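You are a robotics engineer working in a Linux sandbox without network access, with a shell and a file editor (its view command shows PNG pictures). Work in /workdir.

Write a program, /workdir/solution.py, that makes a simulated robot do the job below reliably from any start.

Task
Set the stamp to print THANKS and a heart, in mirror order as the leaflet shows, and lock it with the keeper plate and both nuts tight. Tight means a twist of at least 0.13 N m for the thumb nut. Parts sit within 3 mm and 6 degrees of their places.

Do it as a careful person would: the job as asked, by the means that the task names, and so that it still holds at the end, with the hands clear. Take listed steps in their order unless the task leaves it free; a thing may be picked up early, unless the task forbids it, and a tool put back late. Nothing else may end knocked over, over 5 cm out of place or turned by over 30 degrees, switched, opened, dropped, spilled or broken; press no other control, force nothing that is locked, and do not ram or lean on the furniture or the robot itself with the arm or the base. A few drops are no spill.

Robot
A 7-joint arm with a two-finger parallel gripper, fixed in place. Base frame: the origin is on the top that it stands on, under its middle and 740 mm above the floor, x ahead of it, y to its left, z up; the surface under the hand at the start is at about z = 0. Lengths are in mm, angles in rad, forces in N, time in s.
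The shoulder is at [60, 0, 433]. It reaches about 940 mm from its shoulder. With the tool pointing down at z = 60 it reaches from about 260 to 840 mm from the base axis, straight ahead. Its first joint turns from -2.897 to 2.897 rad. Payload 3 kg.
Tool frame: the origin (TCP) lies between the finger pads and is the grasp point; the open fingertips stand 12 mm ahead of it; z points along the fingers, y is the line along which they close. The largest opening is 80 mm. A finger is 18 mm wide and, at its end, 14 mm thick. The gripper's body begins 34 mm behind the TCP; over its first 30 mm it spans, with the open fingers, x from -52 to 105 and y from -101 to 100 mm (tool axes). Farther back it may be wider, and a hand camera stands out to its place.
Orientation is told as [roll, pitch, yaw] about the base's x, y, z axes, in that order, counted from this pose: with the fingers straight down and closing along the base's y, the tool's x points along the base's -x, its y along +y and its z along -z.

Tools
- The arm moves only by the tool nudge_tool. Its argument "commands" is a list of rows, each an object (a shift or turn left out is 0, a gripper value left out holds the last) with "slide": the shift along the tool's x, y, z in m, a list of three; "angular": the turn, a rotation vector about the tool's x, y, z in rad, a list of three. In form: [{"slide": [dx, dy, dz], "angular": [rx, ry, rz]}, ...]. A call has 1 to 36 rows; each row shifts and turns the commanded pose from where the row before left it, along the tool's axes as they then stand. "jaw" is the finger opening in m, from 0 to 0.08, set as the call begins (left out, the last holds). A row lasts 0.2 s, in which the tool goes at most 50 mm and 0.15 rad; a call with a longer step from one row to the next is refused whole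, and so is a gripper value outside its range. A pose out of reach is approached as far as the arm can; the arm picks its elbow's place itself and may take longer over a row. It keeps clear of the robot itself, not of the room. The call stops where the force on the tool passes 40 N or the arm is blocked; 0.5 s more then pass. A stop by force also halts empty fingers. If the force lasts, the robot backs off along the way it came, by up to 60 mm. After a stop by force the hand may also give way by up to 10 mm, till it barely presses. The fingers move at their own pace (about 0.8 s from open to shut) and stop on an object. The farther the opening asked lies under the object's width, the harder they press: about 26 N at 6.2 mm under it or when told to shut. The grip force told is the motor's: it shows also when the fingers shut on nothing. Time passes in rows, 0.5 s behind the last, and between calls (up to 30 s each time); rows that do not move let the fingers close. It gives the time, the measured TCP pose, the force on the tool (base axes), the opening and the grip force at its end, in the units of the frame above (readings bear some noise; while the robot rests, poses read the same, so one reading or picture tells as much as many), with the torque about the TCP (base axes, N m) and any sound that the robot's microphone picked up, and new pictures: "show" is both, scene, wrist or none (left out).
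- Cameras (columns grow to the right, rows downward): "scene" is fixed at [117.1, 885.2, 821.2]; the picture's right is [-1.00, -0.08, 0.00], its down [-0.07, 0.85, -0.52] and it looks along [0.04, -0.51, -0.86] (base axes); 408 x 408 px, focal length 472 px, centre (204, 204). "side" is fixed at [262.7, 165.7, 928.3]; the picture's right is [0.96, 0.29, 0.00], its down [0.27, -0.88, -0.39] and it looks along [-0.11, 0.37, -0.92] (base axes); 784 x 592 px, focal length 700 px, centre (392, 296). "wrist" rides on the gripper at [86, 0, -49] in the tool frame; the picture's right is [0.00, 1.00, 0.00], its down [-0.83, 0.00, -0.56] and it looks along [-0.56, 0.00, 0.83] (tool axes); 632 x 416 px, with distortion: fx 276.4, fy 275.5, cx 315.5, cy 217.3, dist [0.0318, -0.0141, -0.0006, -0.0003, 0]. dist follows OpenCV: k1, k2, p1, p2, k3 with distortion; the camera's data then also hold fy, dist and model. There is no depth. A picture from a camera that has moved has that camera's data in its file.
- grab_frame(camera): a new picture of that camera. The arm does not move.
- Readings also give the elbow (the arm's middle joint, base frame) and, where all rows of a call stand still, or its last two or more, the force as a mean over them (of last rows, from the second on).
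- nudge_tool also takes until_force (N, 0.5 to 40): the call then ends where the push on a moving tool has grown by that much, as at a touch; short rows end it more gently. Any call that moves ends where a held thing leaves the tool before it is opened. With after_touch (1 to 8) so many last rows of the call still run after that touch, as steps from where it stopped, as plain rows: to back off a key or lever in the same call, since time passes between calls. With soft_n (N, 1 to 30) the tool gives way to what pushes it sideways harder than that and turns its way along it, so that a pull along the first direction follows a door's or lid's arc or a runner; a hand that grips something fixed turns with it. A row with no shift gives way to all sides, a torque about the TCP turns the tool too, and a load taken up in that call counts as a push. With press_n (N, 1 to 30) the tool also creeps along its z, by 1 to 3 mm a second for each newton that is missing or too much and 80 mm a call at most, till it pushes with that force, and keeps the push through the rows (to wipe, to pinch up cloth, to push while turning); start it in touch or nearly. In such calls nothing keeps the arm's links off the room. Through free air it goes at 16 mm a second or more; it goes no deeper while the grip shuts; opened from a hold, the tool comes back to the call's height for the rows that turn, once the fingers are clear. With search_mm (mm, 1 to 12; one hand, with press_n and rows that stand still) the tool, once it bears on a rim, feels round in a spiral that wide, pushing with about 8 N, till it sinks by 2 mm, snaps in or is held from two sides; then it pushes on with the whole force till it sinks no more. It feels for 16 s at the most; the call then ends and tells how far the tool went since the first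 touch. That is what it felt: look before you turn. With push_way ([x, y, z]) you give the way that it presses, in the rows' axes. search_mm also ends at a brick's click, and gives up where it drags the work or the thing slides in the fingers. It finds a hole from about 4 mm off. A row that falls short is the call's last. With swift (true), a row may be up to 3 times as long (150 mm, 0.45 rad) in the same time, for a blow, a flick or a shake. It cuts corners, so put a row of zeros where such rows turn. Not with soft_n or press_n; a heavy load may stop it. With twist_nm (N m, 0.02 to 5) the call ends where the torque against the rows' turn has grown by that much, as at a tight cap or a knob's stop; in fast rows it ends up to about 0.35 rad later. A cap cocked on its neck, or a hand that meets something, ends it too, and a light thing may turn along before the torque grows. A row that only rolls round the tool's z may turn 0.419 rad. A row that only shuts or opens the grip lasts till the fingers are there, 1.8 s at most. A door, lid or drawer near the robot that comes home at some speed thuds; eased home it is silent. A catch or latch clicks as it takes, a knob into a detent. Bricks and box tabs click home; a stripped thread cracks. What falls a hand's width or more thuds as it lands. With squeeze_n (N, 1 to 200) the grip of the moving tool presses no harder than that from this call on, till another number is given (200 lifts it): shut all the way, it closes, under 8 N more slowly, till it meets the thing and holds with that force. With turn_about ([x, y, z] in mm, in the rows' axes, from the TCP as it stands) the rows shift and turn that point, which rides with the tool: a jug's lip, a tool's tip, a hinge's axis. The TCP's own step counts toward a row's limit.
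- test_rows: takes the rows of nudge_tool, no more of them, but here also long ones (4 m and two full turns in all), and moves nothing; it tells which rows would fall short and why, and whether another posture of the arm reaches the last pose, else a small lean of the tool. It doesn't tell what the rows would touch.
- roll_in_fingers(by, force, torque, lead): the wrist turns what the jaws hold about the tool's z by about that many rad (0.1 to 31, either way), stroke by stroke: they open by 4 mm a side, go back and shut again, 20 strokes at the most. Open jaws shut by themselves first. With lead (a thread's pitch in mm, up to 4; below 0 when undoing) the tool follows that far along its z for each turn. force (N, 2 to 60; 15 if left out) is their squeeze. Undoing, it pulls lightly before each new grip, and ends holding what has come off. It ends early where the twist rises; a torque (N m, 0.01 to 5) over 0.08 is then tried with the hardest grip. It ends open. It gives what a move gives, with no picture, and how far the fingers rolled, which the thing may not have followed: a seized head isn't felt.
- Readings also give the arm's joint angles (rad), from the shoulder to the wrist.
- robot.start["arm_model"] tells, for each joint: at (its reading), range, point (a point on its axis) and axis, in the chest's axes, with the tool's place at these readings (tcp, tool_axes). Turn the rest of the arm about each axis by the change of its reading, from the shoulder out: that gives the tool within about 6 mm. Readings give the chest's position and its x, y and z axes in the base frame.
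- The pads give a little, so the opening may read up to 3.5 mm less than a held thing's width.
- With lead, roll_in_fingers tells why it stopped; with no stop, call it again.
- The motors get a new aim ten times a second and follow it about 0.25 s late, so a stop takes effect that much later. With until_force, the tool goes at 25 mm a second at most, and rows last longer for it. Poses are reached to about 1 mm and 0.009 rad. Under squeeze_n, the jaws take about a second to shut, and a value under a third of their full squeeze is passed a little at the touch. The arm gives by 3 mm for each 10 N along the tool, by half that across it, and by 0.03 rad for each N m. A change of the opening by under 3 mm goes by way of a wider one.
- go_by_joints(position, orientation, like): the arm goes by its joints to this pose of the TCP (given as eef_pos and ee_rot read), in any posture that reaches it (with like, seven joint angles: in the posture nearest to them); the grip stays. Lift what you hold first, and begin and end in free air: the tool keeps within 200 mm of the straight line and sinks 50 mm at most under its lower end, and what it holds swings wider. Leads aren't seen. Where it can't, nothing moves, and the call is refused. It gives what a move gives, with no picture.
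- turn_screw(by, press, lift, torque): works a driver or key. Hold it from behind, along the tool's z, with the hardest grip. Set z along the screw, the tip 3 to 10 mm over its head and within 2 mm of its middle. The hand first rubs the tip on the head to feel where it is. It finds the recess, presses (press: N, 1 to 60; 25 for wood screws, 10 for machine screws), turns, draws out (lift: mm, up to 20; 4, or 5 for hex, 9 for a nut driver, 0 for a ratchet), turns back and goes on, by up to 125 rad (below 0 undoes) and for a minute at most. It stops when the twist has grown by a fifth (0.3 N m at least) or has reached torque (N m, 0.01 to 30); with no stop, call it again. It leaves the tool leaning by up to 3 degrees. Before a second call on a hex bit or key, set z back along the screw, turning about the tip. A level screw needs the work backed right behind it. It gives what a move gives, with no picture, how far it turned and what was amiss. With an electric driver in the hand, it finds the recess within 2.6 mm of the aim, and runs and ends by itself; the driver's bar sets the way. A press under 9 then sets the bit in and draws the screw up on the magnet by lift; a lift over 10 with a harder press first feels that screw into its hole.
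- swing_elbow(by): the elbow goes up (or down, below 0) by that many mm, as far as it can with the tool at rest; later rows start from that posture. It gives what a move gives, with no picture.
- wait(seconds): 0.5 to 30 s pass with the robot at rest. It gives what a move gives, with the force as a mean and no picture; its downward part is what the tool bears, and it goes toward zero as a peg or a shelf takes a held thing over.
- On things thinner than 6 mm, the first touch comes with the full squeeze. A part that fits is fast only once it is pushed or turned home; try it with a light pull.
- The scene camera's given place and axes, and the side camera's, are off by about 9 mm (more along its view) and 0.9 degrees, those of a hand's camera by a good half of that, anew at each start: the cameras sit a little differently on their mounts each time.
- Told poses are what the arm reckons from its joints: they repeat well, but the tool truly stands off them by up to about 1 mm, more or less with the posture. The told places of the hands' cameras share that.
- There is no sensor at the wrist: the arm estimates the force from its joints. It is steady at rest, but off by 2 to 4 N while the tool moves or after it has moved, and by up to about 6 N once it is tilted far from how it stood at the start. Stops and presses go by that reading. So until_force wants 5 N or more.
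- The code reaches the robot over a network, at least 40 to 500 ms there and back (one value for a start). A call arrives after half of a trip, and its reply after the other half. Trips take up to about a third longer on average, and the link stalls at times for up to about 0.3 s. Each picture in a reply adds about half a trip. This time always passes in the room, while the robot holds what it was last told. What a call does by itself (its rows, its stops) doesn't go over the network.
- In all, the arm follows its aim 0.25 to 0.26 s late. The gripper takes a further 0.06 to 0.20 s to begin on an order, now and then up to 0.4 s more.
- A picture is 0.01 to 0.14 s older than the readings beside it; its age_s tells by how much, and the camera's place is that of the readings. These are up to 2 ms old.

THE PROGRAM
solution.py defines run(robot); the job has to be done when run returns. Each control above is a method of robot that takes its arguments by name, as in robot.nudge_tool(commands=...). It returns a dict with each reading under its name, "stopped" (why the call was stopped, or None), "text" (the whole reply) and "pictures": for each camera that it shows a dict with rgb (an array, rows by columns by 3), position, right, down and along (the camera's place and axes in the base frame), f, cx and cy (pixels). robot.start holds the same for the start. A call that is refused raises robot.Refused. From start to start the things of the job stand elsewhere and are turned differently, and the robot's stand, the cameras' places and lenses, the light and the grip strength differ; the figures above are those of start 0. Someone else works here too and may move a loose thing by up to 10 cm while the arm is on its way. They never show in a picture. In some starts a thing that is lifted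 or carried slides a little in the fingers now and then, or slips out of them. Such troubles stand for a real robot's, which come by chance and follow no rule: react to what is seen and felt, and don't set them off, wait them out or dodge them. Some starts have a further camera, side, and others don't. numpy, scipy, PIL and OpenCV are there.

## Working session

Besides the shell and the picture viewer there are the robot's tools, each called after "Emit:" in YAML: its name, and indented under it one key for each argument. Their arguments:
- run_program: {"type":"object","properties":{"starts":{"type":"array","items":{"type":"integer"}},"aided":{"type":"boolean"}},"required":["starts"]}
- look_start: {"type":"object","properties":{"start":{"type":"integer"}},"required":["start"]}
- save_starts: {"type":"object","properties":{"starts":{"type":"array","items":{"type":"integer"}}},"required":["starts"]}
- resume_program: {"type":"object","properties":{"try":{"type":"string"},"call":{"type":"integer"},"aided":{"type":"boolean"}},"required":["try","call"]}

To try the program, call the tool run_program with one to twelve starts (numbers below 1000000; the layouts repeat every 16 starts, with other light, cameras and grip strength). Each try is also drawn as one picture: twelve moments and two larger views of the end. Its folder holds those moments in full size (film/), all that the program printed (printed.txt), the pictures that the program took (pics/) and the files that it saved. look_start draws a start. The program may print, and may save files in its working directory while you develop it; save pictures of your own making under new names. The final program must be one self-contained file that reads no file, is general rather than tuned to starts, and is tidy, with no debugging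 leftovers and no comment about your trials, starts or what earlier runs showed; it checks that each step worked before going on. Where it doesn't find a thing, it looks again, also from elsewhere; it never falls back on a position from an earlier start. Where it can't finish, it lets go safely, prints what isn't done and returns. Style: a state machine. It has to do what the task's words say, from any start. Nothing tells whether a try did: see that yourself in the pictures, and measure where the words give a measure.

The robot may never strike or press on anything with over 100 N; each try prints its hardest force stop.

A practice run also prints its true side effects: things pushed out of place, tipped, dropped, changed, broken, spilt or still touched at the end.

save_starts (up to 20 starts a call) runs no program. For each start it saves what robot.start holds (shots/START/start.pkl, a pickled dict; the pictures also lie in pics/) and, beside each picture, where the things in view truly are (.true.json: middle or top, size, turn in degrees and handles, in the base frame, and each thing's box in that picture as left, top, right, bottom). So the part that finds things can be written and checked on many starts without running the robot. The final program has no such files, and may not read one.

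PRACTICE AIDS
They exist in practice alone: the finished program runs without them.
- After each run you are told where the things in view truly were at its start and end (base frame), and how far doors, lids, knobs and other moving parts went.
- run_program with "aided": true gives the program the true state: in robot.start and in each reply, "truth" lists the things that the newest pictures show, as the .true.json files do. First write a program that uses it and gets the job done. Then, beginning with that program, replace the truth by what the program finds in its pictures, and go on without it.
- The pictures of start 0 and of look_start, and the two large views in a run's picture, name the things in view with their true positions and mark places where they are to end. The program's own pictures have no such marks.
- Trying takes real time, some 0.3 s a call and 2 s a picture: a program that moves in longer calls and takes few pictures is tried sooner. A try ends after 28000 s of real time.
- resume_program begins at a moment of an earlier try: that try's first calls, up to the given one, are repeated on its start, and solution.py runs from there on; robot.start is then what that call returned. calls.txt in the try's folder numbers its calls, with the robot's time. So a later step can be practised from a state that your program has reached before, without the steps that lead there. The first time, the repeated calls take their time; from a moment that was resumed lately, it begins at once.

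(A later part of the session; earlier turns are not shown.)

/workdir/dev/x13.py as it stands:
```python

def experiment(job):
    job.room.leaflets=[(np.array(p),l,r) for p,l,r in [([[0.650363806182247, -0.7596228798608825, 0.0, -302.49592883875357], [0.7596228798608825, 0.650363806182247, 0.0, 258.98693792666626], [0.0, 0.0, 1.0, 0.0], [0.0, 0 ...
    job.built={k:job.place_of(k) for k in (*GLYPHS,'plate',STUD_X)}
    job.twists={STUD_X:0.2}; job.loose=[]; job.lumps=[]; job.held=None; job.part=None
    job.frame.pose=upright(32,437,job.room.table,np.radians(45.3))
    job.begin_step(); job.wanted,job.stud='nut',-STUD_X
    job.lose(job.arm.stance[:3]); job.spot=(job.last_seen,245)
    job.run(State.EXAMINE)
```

View /tmp/v.png

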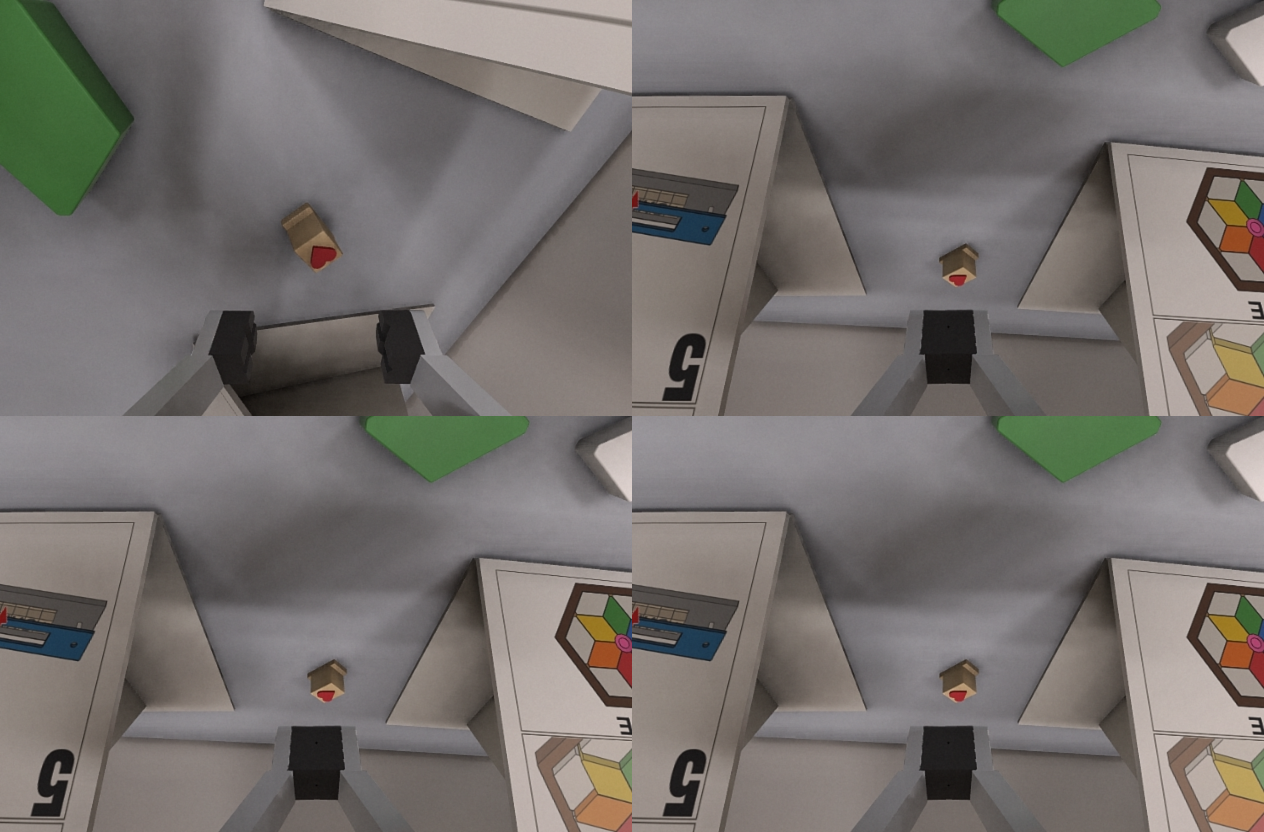

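```bash
cd /workdir && sed -n 560,830p dev/src/p4.py
```

```text
        for thing in self.suspects() * (self.wanted != 'plate'):
            unlikely = self.last_seen is not None and not self.is_new(thing)
            odds = 300 * (1 - thing.scores.get(self.wanted, 0.6)) + 900 * unlikely
            spots.append((odds + norm(thing.place - centre) / 2, thing.middle, 180))
        grid, room = self.bare
        for point in Grid(centre, 520, 260).points(self.room.table):
            if grid.read(room, point + Grid((0, 0), 90, 30).points(0)).max() > 20:
                spots.append((450 + norm(point - centre) / 2, point, 400))
        for _, point, away in sorted(spots, key=lambda spot: spot[0]):
            if not any(norm(point - old) < 22 and away == old_away for old, old_away in self.searched):
                self.spot = point, away
                return State.EXAMINE
        if self.room.veil == THIN_VEIL:
            return State.GIVE_UP
        self.room.veil, self.searched = THIN_VEIL, []
        return State.SEARCH

    def add_view(self, views, point, away):
        """Adds a view of a point from a new side; false if the hand gets nowhere to see it."""
        view = self.look_at(point, away, unlike=views) or self.look_at(point, away + 70, unlike=views)
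        views += [view] * (view is not None)
        return view is not None

    def examine(self):
        """Looks at a spot; if a lump lies there, from three sides, to see if it is the wanted part."""
        (point, away), self.spot = self.spot, None
        self.searched.append((point, away))
        views, lumpy = [], False
        while len(views) < 3 and (not views or lumpy or self.failed_grips) and self.add_view(views, point, away):
            if self.wanted == 'plate':
                self.plate.measured = False
                return State.FIND_PLATE
            self.note(views[-1])
            if away > 200:
                return State.APPROACH
            near = [thing.middle for thing in self.suspects() if apart(thing.place, point) < 32]
            lumpy = bool(near) or len(self.failed_grips) > (0 if lumpy else 1)
            point = min(near, key=lambda middle: norm(middle - point), default=point)
        if lumpy:
            self.searched.append((point, away))
            self.make_out(views, point)
        return State.APPROACH

    def make_out(self, views, point):
        """Tries whether the lump at a point is the wanted part, in any pose."""
        self.loose = [thing for thing in self.loose if apart(thing.middle, point) > 17]
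        others = solids_of(t for t in self.fixtures() + self.built_things() if t.name in ('frame', 'plate'))
        seen, match = find_pose(views, self.wanted, point, self.warm_solids(), others + self.room.screens)
        part = Thing(self.wanted, seen.pose, {self.wanted: match}, norm(views[0].eye - point), measured=True)
        height = part.middle[2] - self.room.table
        dbg('   pose', part.middle, np.degrees(tilt_of(part.pose)), height, match, seen.support)
        if min(match, seen.support) > 0.5 and match + seen.support > 1.3 and 2 < height < 45:
            part.pose = settled(part, self.room.table)
            self.loose.append(part)
            self.lumps = [lump for lump in self.lumps if apart(lump.middle, part.middle) > 25]

    def find_plate(self):
        """Looks for the plate's outline in the present view, then measures it from three sides,
        for it may lie at any height and lean on something."""
        view, screens = self.arm.look(), self.room.screens
        matches = [find_outline(view, 'plate', self.room.table + level, view.ground(500), 220, screens)
                   for level in (REST_TOP, 0, BLOCK_TOP)]
        score, pose = max(matches, key=lambda match: match[0])
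        views = []
        while score > 0.45 and len(views) < 3 and self.add_view(views, pose[:3, 3], 230):
            pass
        if views:
            leans = [rigid(turn=(roll, pitch, 0)) for roll in (0, 0.3, -0.3) for pitch in (0, 0.1, -0.1)]
            seen = max((fit(views, Thing('plate', pose @ lean), FREE, screens, reach=12)
                        for _, pose in matches for lean in leans), key=lambda seen: seen.support)
            dbg('   plate?', score, twist_of(seen.pose), np.degrees(tilt_of(seen.pose)), seen.support)
            if seen.support > 0.55:
                self.plate.pose, self.plate.measured = settled(Thing('plate', seen.pose), self.room.table), True
                return self.begin_step() if self.plate_is_set(views[-1]) else State.APPROACH
        return State.SEARCH

    def plate_is_set(self, view):
        """Counts the plate as built if a view shows it in its place, over all the blocks."""
        if not self.is_due('plate') or norm(self.plate.place - self.frame.place) > 25:
            return False
        self.built['plate'] = self.place_of('plate')
        return self.check_work(view)

    # -- states: picking up -------------------------------------------------------------------

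    def stances_at_place(self, name, held):
        """The stances that bring a part, held in this way, to its place; the handiest first."""
        turns = {'nut': np.arange(12) * np.pi / 6, 'plate': (0, np.pi)}.get(name, (0,))
        options = []
        for turn in turns:
            stance = stance_of(self.frame.pose @ self.place_of(name) @ upright(0, 0, 0, turn) @ inv(held))
            slack = self.room.slack(stance, finger_points(35, 30))
            if slack > LEAST_SLACK / 2 and all(abs(stance[5] - old[5]) > 0.2 for old in self.out_of_reach):
                swing = abs(stance[5] - self.arm.stance[5]) + 0.7 * abs(stance[5] - azimuth(stance) - 0.8)
                options.append((swing - min(slack, 0), stance))
        return [stance for _, stance in sorted(options, key=lambda option: option[0])]

    def clearance(self, stance, points, but=None):
        """How near points of the hand come to things on the table, on their last bit of way down."""
        points = np.vstack([apply(pose_of(backed(stance, by)), points) for by in (0, 14)])
        points = points[points[:, 2] < self.room.table + 60]
        return distance(points, self.obstacles(but)).min(initial=np.inf)

    def has_room(self, grip, part, margin):
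        """Whether the open hand gets down round a part, and then shuts on no other part."""
        hand = np.vstack([finger_points(grip.opening, 5), HAND])
        shut = apply(pose_of(grip.stance), finger_points(grip.width - 3.6, 5))
        others = solids_of(thing for thing in self.built_things() + self.loose if thing is not part)
        return min(self.clearance(grip.stance, hand, part), distance(shut, others).min()) > margin

    def grip_options(self, part, only_direct=False):
        """The grips that have room, best first; last of all those that use up the safety margin."""
        options, tight = [], []
        for grip in grips_for(part, (0,) if only_direct else (0, 0.25, -0.25, -0.12, 0.5, *PITCH_RANGE)):
            if grip.direct or not only_direct:
                stance = grip.stance
                failures = sum(norm((stance - old) * (1, 1, 1, 40, 40, 40)) < 11 for old in self.failed_grips)
                scraping = stance[2] - self.room.table < 13.5
                turn = abs(stance[5] - self.arm.stance[5])
                options.append((grip.cost + 6 * failures + 2 * scraping + 0.3 * turn, grip, stance))
        for cost, grip, stance in sorted(options, key=lambda option: option[0]):
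            fingers = finger_points(grip.opening, 30)
            slack = self.room.slack(stance, fingers)
            if slack < LEAST_SLACK or (grip.direct and not self.stances_at_place(part.name, inv(grip.hold))):
                continue
            slack = min(slack, self.room.slack(backed(stance, HOVER), fingers))
            if slack < 0:
                tight.append((cost - slack, grip))
            elif self.has_room(grip, part, 1.5):
                yield grip
        for _, grip in sorted(tight, key=lambda option: option[0]) * (not only_direct):
            if self.has_room(grip, part, 1.5):
                yield grip

    def candidate(self):
        """The loose part that is most likely the wanted one. A lost nut is looked for at once."""
        if self.wanted == 'plate':
            return self.plate if self.plate.measured or self.last_seen is None else None
        named = [thing for thing in self.loose if thing.name == self.wanted]
        if self.stud == STUD_X and self.searched and len(named) < 2:
            return None
        near = apply(self.frame.pose, self.place_of(self.wanted)[:3, 3]) if self.last_seen is None else self.last_seen
        return min(named, key=lambda t: norm(t.place - near) / 300 - t.scores[t.name] - t.measured, default=None)

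    def orient(self, part):
        """The faces of a nut look alike; which is its top follows from how it was last let go."""
        last = self.part or part
        if part.name == 'nut' == last.name and apart(part.middle, last.middle) < 60 \
                and part.pose[:3, 2] @ last.pose[:3, 2] < 0:
            part.pose = part.pose @ NUT_OVER

    def approach(self):
        """Hovers over the wanted part, ready to grip, and looks whether it is still there."""
        part = self.candidate()
        if part is None:
            return State.SEARCH
        self.orient(part)
        self.last_seen = part.middle
        grip, way = self.first_way(
            itertools.islice(self.grip_options(part), 40),
            lambda grip: (backed(grip.stance, HOVER), [grip.stance], max(grip.opening, self.arm.opening)))
        if way is None:
            self.spot = part.middle, 180
            raise Setback('no grip has room')
        dbg('   grip', grip.stance, grip.direct, grip.width, grip.opening, grip.cost, len(way), self.room.slack(grip.stance, self.front()))
        self.failed_grips.append(grip.stance)
        view = self.follow(way, look=True, jaw=grip.opening / 1000)
        self.failed_grips.pop()
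        if part is self.plate:
            if not self.measure(view, part):
                return State.SEARCH
        else:
            measured = self.note(view)
            if part in self.loose and part not in measured:
                if self.measure(view, part):
                    measured.append(part)
                else:
                    self.loose.remove(part)
            named = [thing for thing in measured if thing.name == self.wanted]
            if not named and any(apart(lump.middle, part.middle) < 25 for lump in self.lumps):
                self.failed_grips.append(grip.stance)
                self.spot = part.middle, 180
                return State.EXAMINE
            if not named:
                return State.APPROACH
            part = min(named, key=lambda thing: norm(thing.middle - self.last_seen))
            self.orient(part)
        floor = min(self.room.slack(grip.stance, self.front()), 0) - 4
        for pose in equal_poses(part):
            moved, now = twist_of(inv(grip.pose) @ pose), replace(grip, pose=pose)
            if norm(moved[:3]) < 10 and norm(moved[3:]) < 0.2 and self.has_room(now, part, 0.8) \
                    and self.room.slack(now.stance, self.front()) > floor:
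                part.pose, self.part, self.plan = pose, part, now
                return State.GRIP
        return State.APPROACH

    def grip(self):
        """Goes down round the part, shuts the fingers and checks that it is between them."""
        grip, part, stance = self.plan, self.part, self.plan.stance
        self.failed_grips.append(stance)
        self.spot, part.measured = (part.middle, 180), False
        if part in self.loose:
            self.loose.remove(part)
        self.arm.settle(backed(stance, 26), 1.0)
        if self.arm.feel(26 * pose_of(stance)[:3, 2], 7) and norm((self.arm.stance - stance)[:3]) > 2.5:
            raise Setback('the fingers met something on the way down')
        self.arm.settle(stance, 0.8)
        self.arm.jaws(0, squeeze_n=FULL_GRIP)
        dbg('   shut', self.arm.stance - stance, self.arm.opening, self.arm.reply['grip_force'])
        if abs(self.arm.opening - grip.width) > (10 if any(grip.skew) else 1.6):
            raise Setback(f'the fingers shut to {self.arm.opening} mm')
        self.failed_grips, self.spot, self.attempts = [], None, 0
        self.held = inv(grip.hold)
        self.held[[0, 2], 3] += (inv(self.arm.pose) @ pose_of(stance))[[0, 2], 3]
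        if not grip.direct or not self.is_due(part.name) or set(self.strays()) - {part}:
            return State.PUT_ASIDE
        return {'plate': State.SET_PLATE, 'nut': State.SET_NUT}.get(part.name, State.SET_BLOCK)

    def check_load(self, view):
        """Measures how the part sits in the fingers, where it may have slid or tipped."""
        pivot = np.array([0, 0, 5.0])
        shifts = sorted(itertools.product((0, -3, 3, -6, 6), (0, 3, -3, 6, 9, 12), (0, -0.15, 0.15, -0.35, 0.35)),
                        key=lambda shift: norm(np.array(shift) * (1, 0.6, 20)))
        best = None
        for dx, dz, tip in shifts:
            guess = view.tool @ rigid(pivot + (dx, 0, dz), tip * Y) @ rigid(-pivot) @ self.held
            seen = fit([view], Thing(self.part.name, guess), (3, 0.3, 3, 0.005, 0.1, 0.005), reach=5)
            best = seen if best is None or seen.support > best.support else best
            if best.support > 0.72:
                break
        dbg('   load', twist_of(inv(view.tool @ self.held) @ best.pose) * (1, 1, 1, 57, 57, 57), best.support, self.arm.opening)
        if best.support < 0.55 or self.arm.opening < 4:
            raise Setback('the part is not in the fingers as it was')
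        sight = (view.eye - best.pose[:3, 3]) / norm(view.eye - best.pose[:3, 3])
        nearer = (best.pose - view.tool @ self.held)[:3, 3] @ sight
        self.held = inv(view.tool) @ rigid(-nearer * sight * (abs(nearer) < 1.5)) @ best.pose
        slid = twist_of(self.plan.hold @ self.held)
        if norm(slid[:3]) > 7 or norm(slid[3:]) > 0.17:
            raise Setback('the part has slid too far in the fingers')

    def release(self, opening):
        self.arm.jaws(opening)
        self.part.pose, self.held = self.arm.pose @ self.held, None

    def free_places(self):
        """Spots of bare table near the frame, the handiest first."""
        grid, room = self.bare
        points = grid.points(self.room.table)[(room > 30).ravel()][::7]
        radius = norm((points - SHOULDER)[:, :2], axis=1)
        spare = distance(points + 5 * Z, self.obstacles())
        cost = 0.6 * norm(points - self.frame.place, axis=1) + 0.6 * norm(points - self.arm.stance[:3], axis=1) \
            - 3 * np.minimum(spare, 80) - np.minimum(distance(points + 60 * Z, self.room.solids), 150)
        usable = (radius > 360) & (radius < 680) & (spare > 42)
        return points[usable][np.argsort(cost[usable])]

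    def aside_stances(self):
        """Stances that set the held part on bare table, as upright as the hand can tilt it, and
        such that it can be gripped for its place from there."""
        pitch, tilt = righting(self.held)
        grid, room = self.bare
        front = self.front(self.arm.opening + 18, 8)
        points = np.vstack([front, HAND])
        for point, turn in itertools.product(self.free_places()[:400:8], (0, 0.6, -0.6, 1.3, -1.3, 2.2, -2.2)):
            yaw = self.arm.stance[5] + turn + azimuth(point) - azimuth(self.arm.stance)
            stance = np.r_[point, 0, pitch, yaw]
            heights = apply(pose_of(stance), points)[:, 2] - self.room.table
            stance = raised(stance, max(-heights[:len(front)].min(), 4.5 - heights[len(front):].min()))
            low = apply(pose_of(stance), points)
            if grid.read(room, low[low[:, 2] < self.room.table + 26]).min() < 6 \
                    or self.room.slack(stance, front) < 0 or self.clearance(stance, points) < 6:
                continue
```

```bash
cd /workdir && python3 -c "
import json,glob
for f in sorted(glob.glob('runs/040_start110002/pics/*_wrist.json'))[-10:]:
    d=json.load(open(f)); print(f[-15:], {k:d[k] for k in d if k in('position','along','right')})
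from PIL import Image
ims=[Image.open(f'runs/040_start110002/pics/{n}_wrist.png') for n in ['189','195','202','210']]
W,H=ims[0].size
o=Image.new('RGB',(2*W,2*H))
for i,m in enumerate(ims): o.paste(m,((i%2)*W,(i//2)*H))
o.save('/tmp/v.png')
"; cat dev/x14.py; grep -n "def leaflet_solid" -A22 dev/src/p?.py; grep -n "def find_leaflets" -A60 dev/src/p2.py
```

```text
/173_wrist.json {'position': [307.2, 817.2, 135.3], 'right': [0.6683, -0.6845, -0.2913], 'along': [-0.4301, -0.0361, -0.902]}
/187_wrist.json {'position': [199.5, 449.7, 150.4], 'right': [-0.9992, 0.0396, 0.0041], 'along': [0.0098, 0.3459, -0.9382]}
/189_wrist.json {'position': [198.0, 421.2, 120.9], 'right': [-0.9992, 0.039, 0.0034], 'along': [0.0191, 0.5613, -0.8275]}
/195_wrist.json {'position': [187.2, 636.2, 116.5], 'right': [0.7608, -0.649, -0.0014], 'along': [-0.3673, -0.4288, -0.8254]}
/202_wrist.json {'position': [186.0, 634.5, 117.4], 'right': [0.7607, -0.6492, -0.0016], 'along': [-0.3611, -0.4211, -0.8321]}
/210_wrist.json {'position': [188.9, 637.1, 141.9], 'right': [0.7617, -0.648, -0.0035], 'along': [-0.3596, -0.4181, -0.8342]}
/212_wrist.json {'position': [-191.1, 335.7, 122.2], 'right': [-0.855, 0.427, 0.2943], 'along': [0.0339, 0.6123, -0.7899]}
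/221_wrist.json {'position': [-93.6, 362.6, 152.8], 'right': [-0.622, -0.783, -0.0046], 'along': [-0.5296, 0.4249, -0.7342]}
/223_wrist.json {'position': [-93.6, 362.7, 152.9], 'right': [-0.6226, -0.7826, -0.0047], 'along': [-0.5294, 0.4255, -0.734]}
/225_wrist.json {'position': [-93.6, 362.6, 152.9], 'right': [-0.6226, -0.7826, -0.0047], 'along': [-0.5294, 0.4255, -0.734]}
from lib import *
R=Run('038_start60004'); job=R.job(523)
part=[t for t in job.loose if t.name=='nut'][0]; print(part.middle.round(1),np.degrees(tilt_of(part.pose)).round(), part.pose[:3,2].round(2), job.room.margin)
true=Room(); true.margin=0; true.leaflets=[(upright(-85+99*np.sin(np.radians(49)),665-99*np.cos(np.radians(49)),0,np.radians(49)),-210,210)]
rows=[]
for g in grips_for(part,(0,0.25,-0.25,-0.12,0.5,*PITCH_RANGE)):
    f=finger_points(g.opening,30); s=g.stance
    rows.append((job.room.slack(s,f),job.room.slack(backed(s,HOVER),f),true.gap(apply(pose_of(s),np.vstack([HAND,finger_points(g.opening,5)])),0),g.cost,g.opening,g.width,*s))
A=np.array(rows); np.set_printoptions(precision=1,suppress=True,linewidth=160); print(len(A)); print(A[np.argsort(-A[:,0])][:9])
print(len(list(job.grip_options(part))))
print('---')
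import itertools
for call in (523,528):
  job.arm.read(R.reply(call)); job.arm.aim=job.arm.stance; seen=set()
  print(call,job.arm.joints.round(2))
  for g in itertools.islice(job.grip_options(part),68):
    key=tuple(g.stance[3:].round(1))
    if key in seen: continue
    seen.add(key)
    front=job.front(g.opening); goal=backed(g.stance,HOVER)
    floor=min(0,job.room.slack(goal,front),job.room.slack(g.stance,front))
    ws=list(itertools.islice(job.room.ways(job.arm.stance,goal,front),8)); out=[]
    for w in ws[:2]:
        path=job.arm.skeleton.foresee(job.arm.joints,spread([job.arm.stance,*w,g.stance],22,0.08))
        sp,ga=job.arm.skeleton.leeway(path,job.room); out.append((round(sp.min(),2),round(ga.min()),[round(q,2) for q in path[-1].tolist()]))
    print(key,round(floor),len(ws),out[:1])
print('+++')
g=[g for g in job.grip_options(part) if abs(g.stance[4]+0.25)<0.02][0]
front=job.front(g.opening); w=next(job.room.ways(job.arm.stance,backed(g.stance,HOVER),front))
path=job.arm.skeleton.foresee(job.arm.joints,spread([job.arm.stance,*w,g.stance],22,0.08))
print(job.arm.skeleton.leeway(path,job.room)[1].round())
B=job.arm.skeleton.balls(path[-1])
for b,r in zip(B,LINK_RADII): print(b.round(),r,[round(distance(b[None],[s])[0]-r-14) for s in job.room.solids],round(job.room.gap(b[None],r)))
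print(job.arm.skeleton.chain(path[-1])[0].round()[4:], job.arm.skeleton.chain(path[-1])[2][:3,3].round())
dev/src/p1.py:329:def leaflet_solid(pose, left, right):
dev/src/p1.py-330-    """A leaflet's stand. The pose lies on its bottom edge, with y pointing behind it."""
dev/src/p1.py-331-    faces = [(1, 0, 0, -right), (-1, 0, 0, left), (0, 1, 0, -198), (0, 0, 1, -268), (0, 0, -1, -50),
dev/src/p1.py-332-             (0, -np.cos(LEAFLET_LEAN), np.sin(LEAFLET_LEAN), 0)]
dev/src/p1.py-333-    return np.array(faces) @ inv(pose)
dev/src/p1.py-334-
dev/src/p1.py-335-
dev/src/p1.py-336-def finger_boxes(opening):
dev/src/p1.py-337-    """The two fingers in the tool frame: a pad, and a shank that flares toward the hand."""
dev/src/p1.py-338-    steps = ((9, 1.8, 14, -12, 12), (10, 4, 19, -12, 4), (10, 6, 28, -22, -6), (12, 12, 42, -36, -16))
dev/src/p1.py-339-    return [box((-x, x), (side * (opening / 2 + inner), side * (opening / 2 + outer)), (z0, z1))
dev/src/p1.py-340-            for side in (1, -1) for x, inner, outer, z0, z1 in steps]
dev/src/p1.py-341-
dev/src/p1.py-342-
dev/src/p1.py-343-@functools.cache
dev/src/p1.py-344-def finger_points(opening, spacing):
dev/src/p1.py-345-    return np.vstack([box_points(corners, spacing) for corners in finger_boxes(opening)])
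dev/src/p1.py-346-
dev/src/p1.py-347-
482:def find_leaflets(pairs):
483-    """The leaflets in pairs of views, as (pose, left end, right end)."""
484-    def raised_points(normal):
485-        points = np.vstack([stereo_points(*pair, normal) for pair in pairs])
486-        return points[(points[:, 2] > 40) & (points[:, 2] < 280)]
487-
488-    def in_sight(pose, x):
489-        points = apply(pose, [(x, z * np.tan(LEAFLET_LEAN), z) for z in range(30, 240, 20)])
490-        return np.any([a.sees(points) & b.sees(points) for a, b in pairs], axis=0).sum()
491-
492-    points, found = raised_points(Z), []
493-    if len(points) >= 20:
494-        points = raised_points(best_sheet(points)[0][:3, :3] @ (0, -np.cos(LEAFLET_LEAN), np.sin(LEAFLET_LEAN)))
495-    while len(points) >= 20:
496-        pose, on = best_sheet(points)
497-        if on.sum() < 20:
498-            break
499-        along = np.sort(apply(inv(pose), points[on])[:, 0])
500-        left, right = along[1] - 12, along[-2] + 12
501-        if in_sight(pose, left - 30) > in_sight(pose, right + 30):
502-            right = max(right, left + LEAFLET_WIDTH)
503-        else:
504-            left = min(left, right - LEAFLET_WIDTH)
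505-        if np.ptp(points[on, 2]) > 30:
506-            found.append((pose, left, right))
507-        points = points[~on & (distance(points, [leaflet_solid(pose, left, right)]) > 20)]
508-    return found
509-
510-
511-def bare_table(view, grid, solids):
512-    """Which cells are in sight, and which of those show the table with nothing on it."""
513-    colours, seen = view.flatten(grid, 0, solids)
514-    colours = cv2.GaussianBlur(colours, (0, 0), 0.8)
515-    rough = cv2.morphologyEx(colours.mean(2), cv2.MORPH_GRADIENT, np.ones((3, 3))) > 0.14
516-    plain = (np.abs(warmth(colours)) < 0.11) & (np.abs(redness(colours)) < 0.08) & (colours.mean(2) > -0.75)
517-    return seen, seen & plain & ~rough
518-
519-
```

View /tmp/v.png

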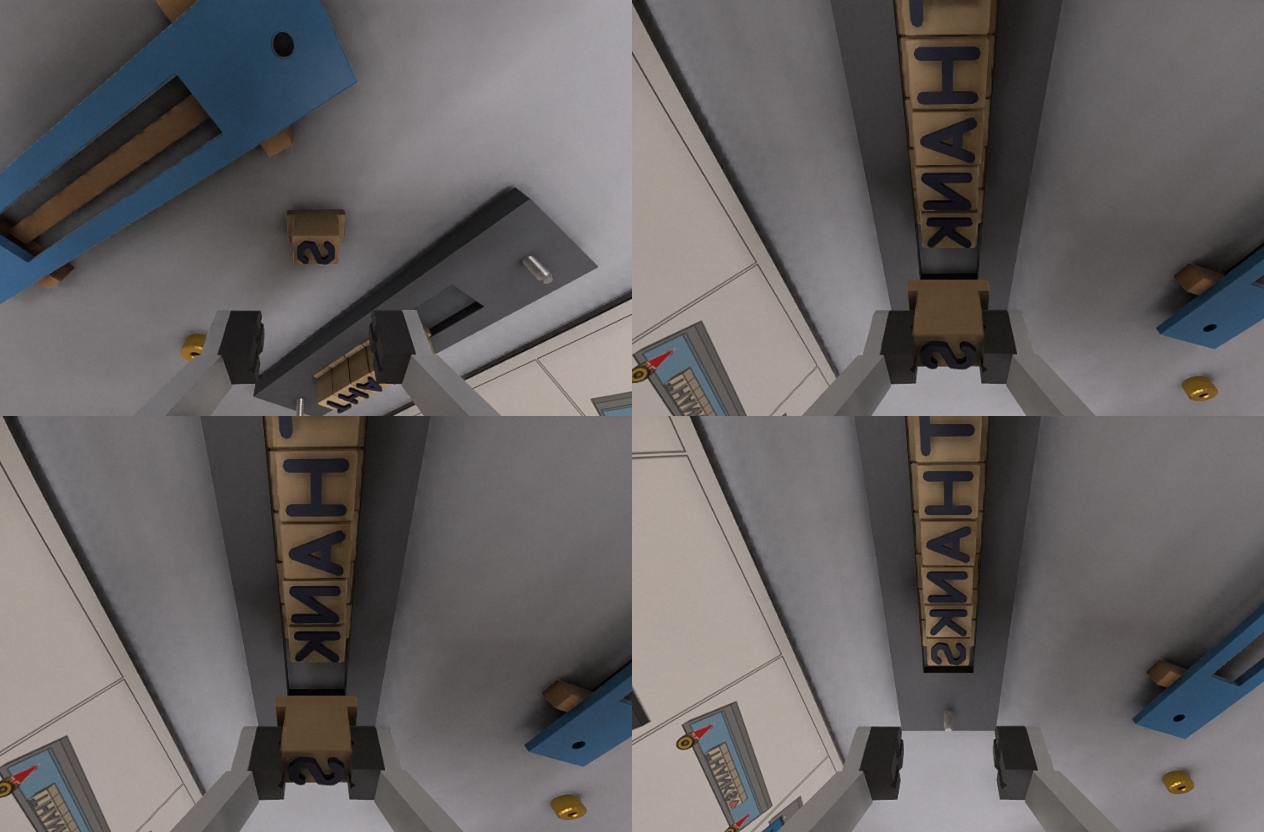

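```bash
cd /workdir && cat dev/lib.py && cat dev/x12.py | head -40 && sed -n 1,140p dev/src/p1.py
```

```text
import sys,pickle,json,time,glob,numpy as np,cv2
sys.path.insert(0,'/workdir/dev')
from mos import mosaic
src=''.join(open(f).read() for f in sorted(glob.glob('/workdir/dev/src/p?.py')))+open('/workdir/dev/hook.py').read()
open('/workdir/dev/main.py','w').write(src)
import main
from main import *
np.set_printoptions(precision=2,suppress=True,linewidth=170)
def truth(s,extra=()):
    T={}
    for c in ['scene','wrist','side']:
        for t in json.load(open(f'/workdir/shots/{s%16}/pics/000_{c}.true.json'))['things']: T[(t['name'],tuple(t['centre']))]=t
    for r in extra:
        for t in r.get('truth',[]): T[(t['name'],tuple(t['centre']))]=t
    return list(T.values())
SHORT={'stamp frame':'frame','keeper plate':'plate','thumb nut':'nut','heart block':'heart',**{f'letter {c.lower()} block':c for c in 'THANKS'}}
def bgr(view,z=1):
    im=np.clip(view.rgb[...,::-1],0,255).astype(np.uint8)
    return cv2.resize(im,None,fx=z,fy=z,interpolation=cv2.INTER_CUBIC) if z!=1 else im.copy()
def dots(im,uv,z=1,col=(0,0,255),r=1):
    for u in uv:
        if np.abs(u).max()<5000: cv2.circle(im,tuple(((u+.5)*z-.5).round().astype(int).tolist()),r,col,-1)
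def overlay(im,view,thing,z=1,solids=(),col=(0,0,255),r=1):
    sh,pose=thing.shape,thing.pose
    eye=apply(inv(pose),view.eye); p,a,f,s=sh.edges.transpose(1,0,2); e=eye-p; e/=norm(e,axis=1)[:,None]
    k=((f*e).sum(1)>.01)&((s*e).sum(1)>.01)&~hidden(p,eye,[solid(np.eye(4),c) for c in sh.opaque],-.3)
    P=apply(pose,p[k]); dots(im,view.project(P[view.sees(P,solids)]),z,col,r)
def decode(r):
    if isinstance(r,str) or not r.get('pictures'): return r
    return {**r,'pictures':{c:{**p,'rgb':cv2.imdecode(p['rgb'],1)} for c,p in r['pictures'].items()}}
class Run:
    """A logged run: reply(i), view(i), job(i) = the job as of the last state change at or before call i."""
    def __init__(s,tag):
        s.dir=glob.glob(f'/workdir/runs/{tag}*')[0]; s.log=pickle.load(open(s.dir+'/log.pkl','rb'))
        s.snaps=pickle.load(open(s.dir+'/snaps.pkl','rb')); s.base=s.snaps[0]['call'] if s.snaps else 0
    def reply(s,i): return decode(s.log[i-s.base][2])
    def shots(s): return [i+s.base for i,l in enumerate(s.log) if not isinstance(l[2],str) and l[2].get('pictures')]
    def job(s,i):
        snap=[x for x in s.snaps if x['call']<=i][-1]
        class R: start=s.reply(s.shots()[0]); Refused=ZeroDivisionError
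        if 'arm_model' not in R.start: R.start={**R.start,**{k:pickle.load(open('/workdir/shots/0/start.pkl','rb'))[k] for k in('arm_model','chest position')}}
        j=Job(R); main._restore(j,snap)
        o=j.room.outline
        if o is not None and o.ndim==3: j.room.outline=np.insert(ConvexHull(o[:,0]).equations,2,0,axis=1)
        if 'eef_pos' in s.reply(i): j.arm.read(s.reply(i))
        return j
    def view(s,i,job=None): return View((job or s.job(i)).camera,s.reply(i))
from x11 import *
import glob
ks=[f[-13:-10] for f in sorted(glob.glob('/workdir/runs/036_start60004/pics/*_wrist.png'))]
print(ks[:14])
vs=[view(k,4) for k in ks[1:9]]
print([v.eye.round().tolist() for v in vs])
n=sum(v.eye[2]>400 for v in vs)//2*2
pairs=list(zip(vs[0:n:2],vs[1:n:2]))
L=find_leaflets(pairs)
print([apply(p,[(l,0,0),(r,0,0)])[:,:2].round().ravel() for p,l,r in L])
job.room.leaflets=L
N=np.array([-157,427,10.])
job.built={k:job.place_of(k) for k in (*GLYPHS,'plate',STUD_X)}
job.loose=[];job.lumps=[]
for k in (480,482,496,499,510,514,516):
    v=view(k,2); job.note(v)
    print(k,[(t.name,t.place[:2].round().tolist(),round(t.seen_from),bool(t.measured)) for t in job.loose+job.lumps if apart(t.place,N)<40])
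open('/workdir/dev/x13.py','w').write(f'''
def experiment(job):
    job.room.leaflets=[(np.array(p),l,r) for p,l,r in {[(p.tolist(),float(l),float(r)) for p,l,r in L]}]
    job.built={{k:job.place_of(k) for k in (*GLYPHS,'plate',STUD_X)}}
    job.twists={{STUD_X:0.2}}; job.loose=[]; job.lumps=[]; job.held=None; job.part=None
    job.frame.pose=upright(32,437,job.room.table,np.radians(45.3))
    job.begin_step(); job.wanted,job.stud='nut',-STUD_X
    job.lose(job.arm.stance[:3]); job.spot=(job.last_seen,245)
    job.run(State.EXAMINE)
''')
"""Set a stamp to print THANKS and a heart, and lock it with its keeper plate and thumb nuts.

Lengths are in mm, angles in rad. A *pose* is a 4 x 4 rigid transform. A *stance* is a tool pose
written as [x, y, z, roll, pitch, yaw], with the yaw unwrapped into the range of the last joint.
"""
import functools
import itertools
from dataclasses import dataclass, field, replace
from enum import Enum, auto

import cv2
import numpy as np
from numpy.linalg import inv, norm
from scipy.optimize import least_squares
from scipy.spatial import ConvexHull
from scipy.spatial.transform import Rotation

# ---------------------------------------------------------------------------------------------
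# Geometry
# ---------------------------------------------------------------------------------------------

X, Y, Z = np.eye(3)
FINGERS_DOWN = np.diag([-1.0, 1.0, -1.0])
FLIP = np.diag([-1.0, -1.0, 1.0, 1.0])                # half a turn about z


def rigid(shift=(0, 0, 0), turn=(0, 0, 0)):
    pose = np.eye(4)
    pose[:3, :3] = cv2.Rodrigues(np.array(turn, float))[0]
    pose[:3, 3] = shift
    return pose


def upright(x, y, z, yaw):
    return rigid((x, y, z), yaw * Z)


def twist_of(pose):
    """The shift and the rotation vector of a pose, as six numbers."""
    return np.r_[pose[:3, 3], Rotation.from_matrix(pose[:3, :3]).as_rotvec()]


def yaw_of(pose):
    return np.arctan2(pose[1, 0], pose[0, 0])


def tilt_of(pose):
    return np.arccos(np.clip(pose[2, 2], -1, 1))


def apply(pose, points):
    return np.asarray(points) @ pose[:3, :3].T + pose[:3, 3]


def wrap(angle):
    return (angle + np.pi) % (2 * np.pi) - np.pi


def heading(yaw):
    return np.array([np.cos(yaw), np.sin(yaw), 0.0])


def pose_of(stance):
    pose = rigid(stance[:3])
    pose[:3, :3] = Rotation.from_euler('xyz', stance[3:]).as_matrix() @ FINGERS_DOWN
    return pose


def box(xs, ys, zs):
    """A box as its lowest and its highest corner."""
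    return np.sort(np.array([xs, ys, zs], float), axis=1).T


def slab(half_x, half_y, z0, z1, x=0.0, y=0.0):
    return box((x - half_x, x + half_x), (y - half_y, y + half_y), (z0, z1))


def box_points(corners, spacing):
    """Points along the twelve edges of a box."""
    ticks = [np.linspace(a, b, int(np.ceil((b - a) / spacing)) + 1) for a, b in corners.T]
    grid = np.stack(np.meshgrid(*ticks), -1).reshape(-1, 3)
    return grid[((grid == corners[0]) | (grid == corners[1])).sum(1) >= 2]


def solid(pose, corners):
    """A posed box as a convex solid: one row (normal, offset) for each face."""
    faces = np.r_[np.c_[np.eye(3), -corners[1]], np.c_[-np.eye(3), corners[0]]]
    return faces @ inv(pose)


def distance(points, solids):
    """For each point, a lower bound on its distance from the solids; negative inside one."""
    if not len(solids):
        return np.full(len(points), np.inf)
    faces = np.asarray(solids)
    return (faces[..., :3] @ points.T + faces[..., 3:]).max(1).min(0)


def hidden(points, eye, solids, grow=0.0):
    """Which points have a solid between them and the eye."""
    out = np.zeros(len(points), bool)
    for faces in solids:
        at_eye = (faces[:, :3] @ eye + faces[:, 3] - grow)[:, None]
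        slope = faces[:, :3] @ (points - eye).T
        cross = -at_eye / np.where(np.abs(slope) < 1e-9, 1e-9, slope)
        enter = np.where(slope <= -1e-9, cross, 0).max(0, initial=0)
        leave = np.where(slope > -1e-9, cross, 1).min(0, initial=1)
        out |= enter < leave
    return out


# ---------------------------------------------------------------------------------------------
# The parts. Each has its origin in the middle of its underside.
# ---------------------------------------------------------------------------------------------

FRAME_TOP, POCKET_FLOOR, POCKET_END, POCKET_SIDE = 14.0, 8.0, 64.4, 15.6
STUD_X, STUD_TOP = 100.0, 28.5
PLATE_THICK, REST_TOP = 5.0, 12.0
BLOCK_LONG, BLOCK_FACE, BLOCK_TOP, GLYPH_LEVEL = 18.0, 23.4, 25.0, 24.0
NUT_HIGH = 11.0
NUT_OVER = rigid(NUT_HIGH * Z, np.pi * X)          # turns a nut over
LEAFLET_WIDTH, LEAFLET_LEAN = 420.0, np.radians(30)

STROKES = {
    'T': [[(-5.7, 7.2), (5.7, 7.2)], [(0, 7.2), (0, -7.2)]],
    'H': [[(-5.4, -7.2), (-5.4, 7.2)], [(5.4, -7.2), (5.4, 7.2)], [(-5.4, 0), (5.4, 0)]],
    'A': [[(-5.4, -7.2), (0, 7.2), (5.4, -7.2)], [(-3.6, -3), (3.6, -3)]],
    'N': [[(-5.4, 7.2), (-5.4, -7.2), (5.4, 7.2), (5.4, -7.2)]],
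    'K': [[(5.4, -7.2), (5.4, 7.2)], [(-5, 7.2), (5.4, -1.2)], [(1.5, 1.5), (-5.4, -7.2)]],
    'S': [[(-5.2, 5.2), (-2.5, 7.2), (2.5, 7.2), (5.3, 5), (5, 1.7), (-5, -1.7), (-5.3, -5),
           (-2.5, -7.2), (2.5, -7.2), (5.2, -5.2)]],
}
GLYPHS = (*STROKES, 'heart')          # in the order of setting, from the frame's +x end
SAME_UPSIDE_DOWN = ('H', 'N', 'S')
INK_SCALE, INK_MIDDLE = 10, 160       # pixels per mm, and the middle, of a drawn glyph


def draw_glyph(name):
    ink = np.zeros((2 * INK_MIDDLE + 1,) * 2, np.uint8)
```

```bash
cd /workdir && sed -n 830,1075p dev/src/p4.py
```

```text
                continue
            stood = Thing(self.part.name, stood_up(pose_of(stance) @ self.held, self.room.table))
            if tilt > 0.75 or any(self.grip_options(stood, only_direct=True)):
                yield stance

    def put_aside(self):
        """Sets the held part down on a free spot, to grip it anew."""
        stance, way = self.first_way(itertools.islice(self.aside_stances(), 12),
                                     lambda stance: (raised(stance, 45), [stance, backed(stance, 70)]))
        if way is None:
            raise Setback('no free spot')
        dbg('   aside', stance, np.degrees(righting(self.held)[1]))
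        self.follow([*way, raised(stance, 14)])
        spare = apply(pose_of(stance), HAND)[:, 2].min() - self.room.table - 3
        self.arm.feel((0, 0, -14 - min(spare, 8)), 5)
        self.release(self.arm.opening + 18)
        self.lose(self.part.middle)
        view = self.draw_back(55, look=True)
        if self.part is not self.plate:
            self.note(view)
        self.spot = (self.last_seen, 180) if tilt_of(self.part.pose) > 0.7 else None
        return State.CHOOSE if self.spot is None else State.EXAMINE

    # -- states: building ---------------------------------------------------------------------

    def lower(self, lookout, entry, depth):
        """Measures the load and the frame from an offset to the load's place, goes to the entry
        offset and lowers it to a touch. Returns its height over its place, or None if it did not
        get down to a depth and has to be tried again."""
        name = self.part.name

        def shifted(stance, offset):
            return stance + np.r_[self.frame.pose[:3, :3] @ offset, 0, 0, 0]

        def stance_at(offset):
            pose = self.frame.pose @ self.place_of(name) @ upright(*offset, turn)
            return stance_of(pose @ inv(self.held), stance[5])

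        stances = self.stances_at_place(name, self.held)[:4]
        stance, way = self.first_way(stances, lambda s: (shifted(s, lookout), [raised(s, lookout[2]), s]))
        if way is None:
            self.out_of_reach += stances
            raise Setback('no way for the hand to the frame')
        turn = np.pi / 6 * round(yaw_of(inv(self.frame.pose) @ pose_of(stance) @ self.held) * 6 / np.pi)
        view = self.follow(way, look=True)
        self.check_load(view)
        if not self.refit_frame(view):
            self.locate_frame()
            return None
        entry = np.add(entry, (*AIMS[self.attempts], 0))
        self.follow([stance_at((*entry[:2], max(lookout[2] - 8, entry[2])))])
        self.arm.settle(stance_at(entry))
        self.arm.feel((0, 0, -entry[2] - 6), 6)
        off = twist_of(inv(self.frame.pose @ self.place_of(name)) @ self.arm.pose @ self.held)
        dbg('   down', off * (1, 1, 1, 57, 57, 57), self.arm.reply['ft_force'], self.arm.reply['stopped'] is not None)
        if off[2] < depth:
            return off[2]
        self.arm.move([stance_at(entry)], SLOW)
        self.attempts += 1
        if self.attempts == len(AIMS):
            raise Setback('the part does not go down into its place')
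        return None

    def set_block(self):
        """Lowers the block into the pocket beside the row, slides it up and checks the row."""
        name, index = self.part.name, GLYPHS.index(self.part.name)
        gap, clear = (0, 28) if name == GLYPHS[-1] else (ENTRY_GAP, 9)
        if gap and index:
            gap += max(self.place_of(GLYPHS[index - 1])[0, 3] - self.built[GLYPHS[index - 1]][0, 3], 0)
        if self.lower((-gap, 0, 38), (-gap, 0, clear), 3.7) is None:
            return State.SET_BLOCK
        if gap:
            snug = self.frame.pose @ self.place_of(name) @ rigid(SNUG * X)
            home = (snug - self.arm.pose @ self.held)[:2, 3] + self.arm.stance[:2]
            self.arm.move([np.r_[home, self.arm.stance[2] + 0.7, self.arm.aim[3:]]], SLOW)
            self.arm.settle(np.r_[home, self.arm.aim[2:]])
        self.release(33)
        self.built[name] = self.place_of(name)
        return self.begin_step() if self.check_work(self.draw_back(60, look=True)) else State.CHOOSE

    def set_plate(self):
        """Lowers the plate over the blocks and the studs, and checks that it lies flat."""
        if self.lower((0, -60, 38), (0, 0, 22), 3) is None:
            return State.SET_PLATE
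        self.release(56)
        self.lose(self.plate.place)
        return self.begin_step() if self.plate_is_set(self.draw_back(90, look=True)) else State.SEARCH

    def set_nut(self):
        """Sets the nut on its stud. One that slides down without meeting the thread is turned over."""
        height = self.lower((0, 0, 22), (0, 0, 7), 1.9)
        if height is None:
            return State.SET_NUT
        if height < -3.5:
            self.held = self.held @ NUT_OVER
            raise Setback('the nut does not take the thread this way up')
        self.release(NUT_OPENING)
        self.built[self.stud] = self.place_of('nut')
        return State.RUN_DOWN

    def at_nut(self, yaw, lower=0.0):
        height = max(self.built[self.stud][2, 3] - lower, NUT_SEAT)
        return np.r_[apply(self.frame.pose, (self.stud, 0, height + NUT_HOLD)), 0, 0, yaw]

    def swing(self):
        """The lowest and the highest yaw between which the hand turns freely round the nut."""
        yaws = azimuth(self.at_nut(0)) + np.arange(2.8, -1.45, -0.1)
        stances, skeleton = [self.at_nut(yaw) for yaw in yaws], self.arm.skeleton
        path = skeleton.foresee(self.arm.joints, between(self.arm.stance, stances[0], 22, 0.08) + stances)
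        spares, gaps = skeleton.leeway(path[-len(yaws):], self.room)
        slacks = np.min([[self.room.slack(s, self.front()) for s in stances], 300 * (spares - 0.2), gaps + 3], 0)
        for floor in (0, LEAST_SLACK / 2):
            free = slacks > floor
            runs = np.split(np.arange(len(yaws)), np.nonzero(np.diff(free))[0] + 1)
            widest = max(runs, key=lambda run: free[run].sum())
            if free[widest].sum() >= 15:
                return yaws[widest[-1]], yaws[widest[0]]
        self.unwind()
        raise Setback('no room to turn the nut')

    def open_round_nut(self, yaw):
        """Brings the open fingers round the nut on its stud, and measures how far down it is."""
        if norm(self.arm.stance[:3] - self.at_nut(yaw)[:3]) > 14:
            if not self.refit_frame(self.go(raised(self.at_nut(yaw), 30), look=True, jaw=NUT_OPENING / 1000)):
                self.locate_frame()
                raise Setback('the frame has moved')
            self.arm.settle(raised(self.at_nut(yaw), 14))
            if self.arm.feel((0, 0, -14), 7):
                raise Setback('the fingers met something on the way down')
        self.arm.settle(self.at_nut(self.arm.aim[5]), 1.2)
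        view = self.arm.move([np.r_[self.arm.aim[:5], yaw]], look=True, turn=0.4)
        if not self.refit_frame(view):
            self.locate_frame()
            raise Setback('the frame has moved')
        nut = Thing('nut', self.frame.pose @ self.built[self.stud])
        seen = fit([view], nut, (0.3, 0.3, 3, 0.01, 0.01, 0.01), reach=5)
        dbg('   nut', apply(inv(self.frame.pose), seen.pose[:3, 3]), seen.support)
        if seen.support < 0.6:
            self.lose(nut.place)
            del self.built[self.stud]
            raise Setback('the nut is not on the stud')
        self.built[self.stud] = rigid((self.stud, 0, seen.pose[2, 3] - self.frame.place[2]))
        self.arm.settle(self.at_nut(yaw))

    def run_down(self):
        """Spins the nut down its stud by one stroke, in a grip that slips once it is seated."""
        low, high = self.swing()
        self.open_round_nut(high)
        travel = THREAD_PITCH * (high - low) / (2 * np.pi)
        self.arm.jaws(0, squeeze_n=LIGHT_GRIP)
        self.arm.move([self.arm.aim + self.at_nut(low, travel + 0.3) - self.at_nut(high)], turn=0.3)
        self.arm.jaws(NUT_OPENING)
        self.heights.append(self.built[self.stud][2, 3] - NUT_SEAT)
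        stalled = len(self.heights) > 2 and self.heights[-3] - self.heights[-1] < 0.7 * travel
        self.effort += 8 * stalled
        return State.TIGHTEN if self.heights[-1] < (2 if stalled else travel - 0.15) else State.RUN_DOWN

    def twist_on(self, look=False):
        """Turns the hand a little clockwise and returns the twist that it then bears."""
        self.arm.nudge([self.arm.aim - (0, 0, 0, 0, 0, TWIST_STEP)], show='wrist' if look else 'none')
        return self.arm.reply['wrist_torque'][2]

    def tighten(self):
        """Twists the nut until the fingers slip round it. Each time its knurl bites, it wedges them
        apart; the twist is greatest there, so there it is measured and there the fingers let go.
        The arm reads it only roughly, but it is at least what that wedging takes. While it is not
        surely enough, another stroke follows in a harder grip."""
        low, high = self.swing()
        self.open_round_nut(high)
        idle = np.mean([self.twist_on() for _ in range(10)])
        self.open_round_nut(high)
        self.arm.jaws(0, squeeze_n=TWIST_GRIP + len(self.bites))
        frame_yaw, widths, biting = yaw_of(self.frame.pose), [self.arm.opening], False
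        for count in range(int((high - low) / TWIST_STEP)):
            reading = self.twist_on(look=count % 4 == 3) - idle
            if count % 4 == 3:
                self.refit_frame(View(self.camera, self.arm.reply))
            widths.append(self.arm.opening)
            biting = widths[-1] > widths[-2] + 0.2 and widths[-2] < min(widths[-5:]) + 0.2 and count > 1
            self.bites += [reading] * biting
            wedging = self.arm.reply['grip_force'] * np.diff(widths).max() / 1000 / TWIST_STEP
            twist = max(np.mean(self.bites), wedging) if len(self.bites) >= 3 else 0
            if abs(wrap(yaw_of(self.frame.pose) - frame_yaw)) > 0.06 \
                    or (biting and (twist > SURELY_TIGHT or self.arm.aim[5] < low + 0.95)):
                break
        self.arm.jaws(NUT_OPENING)
        dbg('   twist', idle, np.array(self.bites), np.array(widths), wedging)
        self.effort += 4
        if not biting or not twist:
            return State.TIGHTEN if self.bites else State.RUN_DOWN
        if twist < SURELY_TIGHT and len(self.bites) < 12:
            return State.TIGHTEN
        self.twists[self.stud] = twist
        self.draw_back(50)
        return self.begin_step()

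    def inspect(self):
        """Takes the hand away and looks the finished stamp over."""
        wrong = self.verify(self.locate_frame())
        for key in wrong:
            print(f'Not done: {name_of(key)} does not seem to be in its place.')
        for key, twist in self.twists.items():
            print(f'Twist on {name_of(key)}: about {twist:.2f} N m' + ' - it may not be tight' * int(twist < TIGHT))
        if not wrong:
            print('The stamp is set and locked.')
        return State.END

    # -- states: when things go wrong ---------------------------------------------------------

    def recover(self):
        """Finds out whether the part is still in the fingers, and gets the hand clear."""
        if self.bare is None:
            return State.SURVEY
        among_things = self.arm.stance[2] < self.room.table + 55
        if self.held is not None:
            self.lose((self.arm.pose @ self.held)[:3, 3])
            self.arm.jaws(0)
            if self.arm.opening < 4 or (among_things and 'left the tool' in self.trouble):
                dbg('   DROPPED', self.arm.pose @ self.held[:, 3])
                self.held, self.spot = None, (self.last_seen, 245)
        if self.held is None and among_things and self.arm.opening > 2:
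            self.arm.jaws(self.arm.opening + 10)
        self.lift()
        if 'out of reach' in self.trouble or "robot's body" in self.trouble:
            self.unwind()
        if self.held is not None:
            return State.PUT_ASIDE
        return State.CHOOSE if self.spot is None else State.EXAMINE

    def give_up(self):
        """Sets down what the hand holds, takes it away and says what is not done."""
        print('Not done:', ', '.join(map(name_of, self.steps_left())) or 'the last check')
        for _ in range(8):
            if self.held is None or self.arm.feel((0, 0, -60), 5):
                break
        self.arm.jaws(self.arm.opening + 10)
        self.draw_back(60)
        return State.END


def name_of(key):
    return {STUD_X: 'the first nut', -STUD_X: 'the second nut', 'plate': 'the plate'}.get(key, f'the {key} block')


def run(robot):
    Job(robot).run()
```

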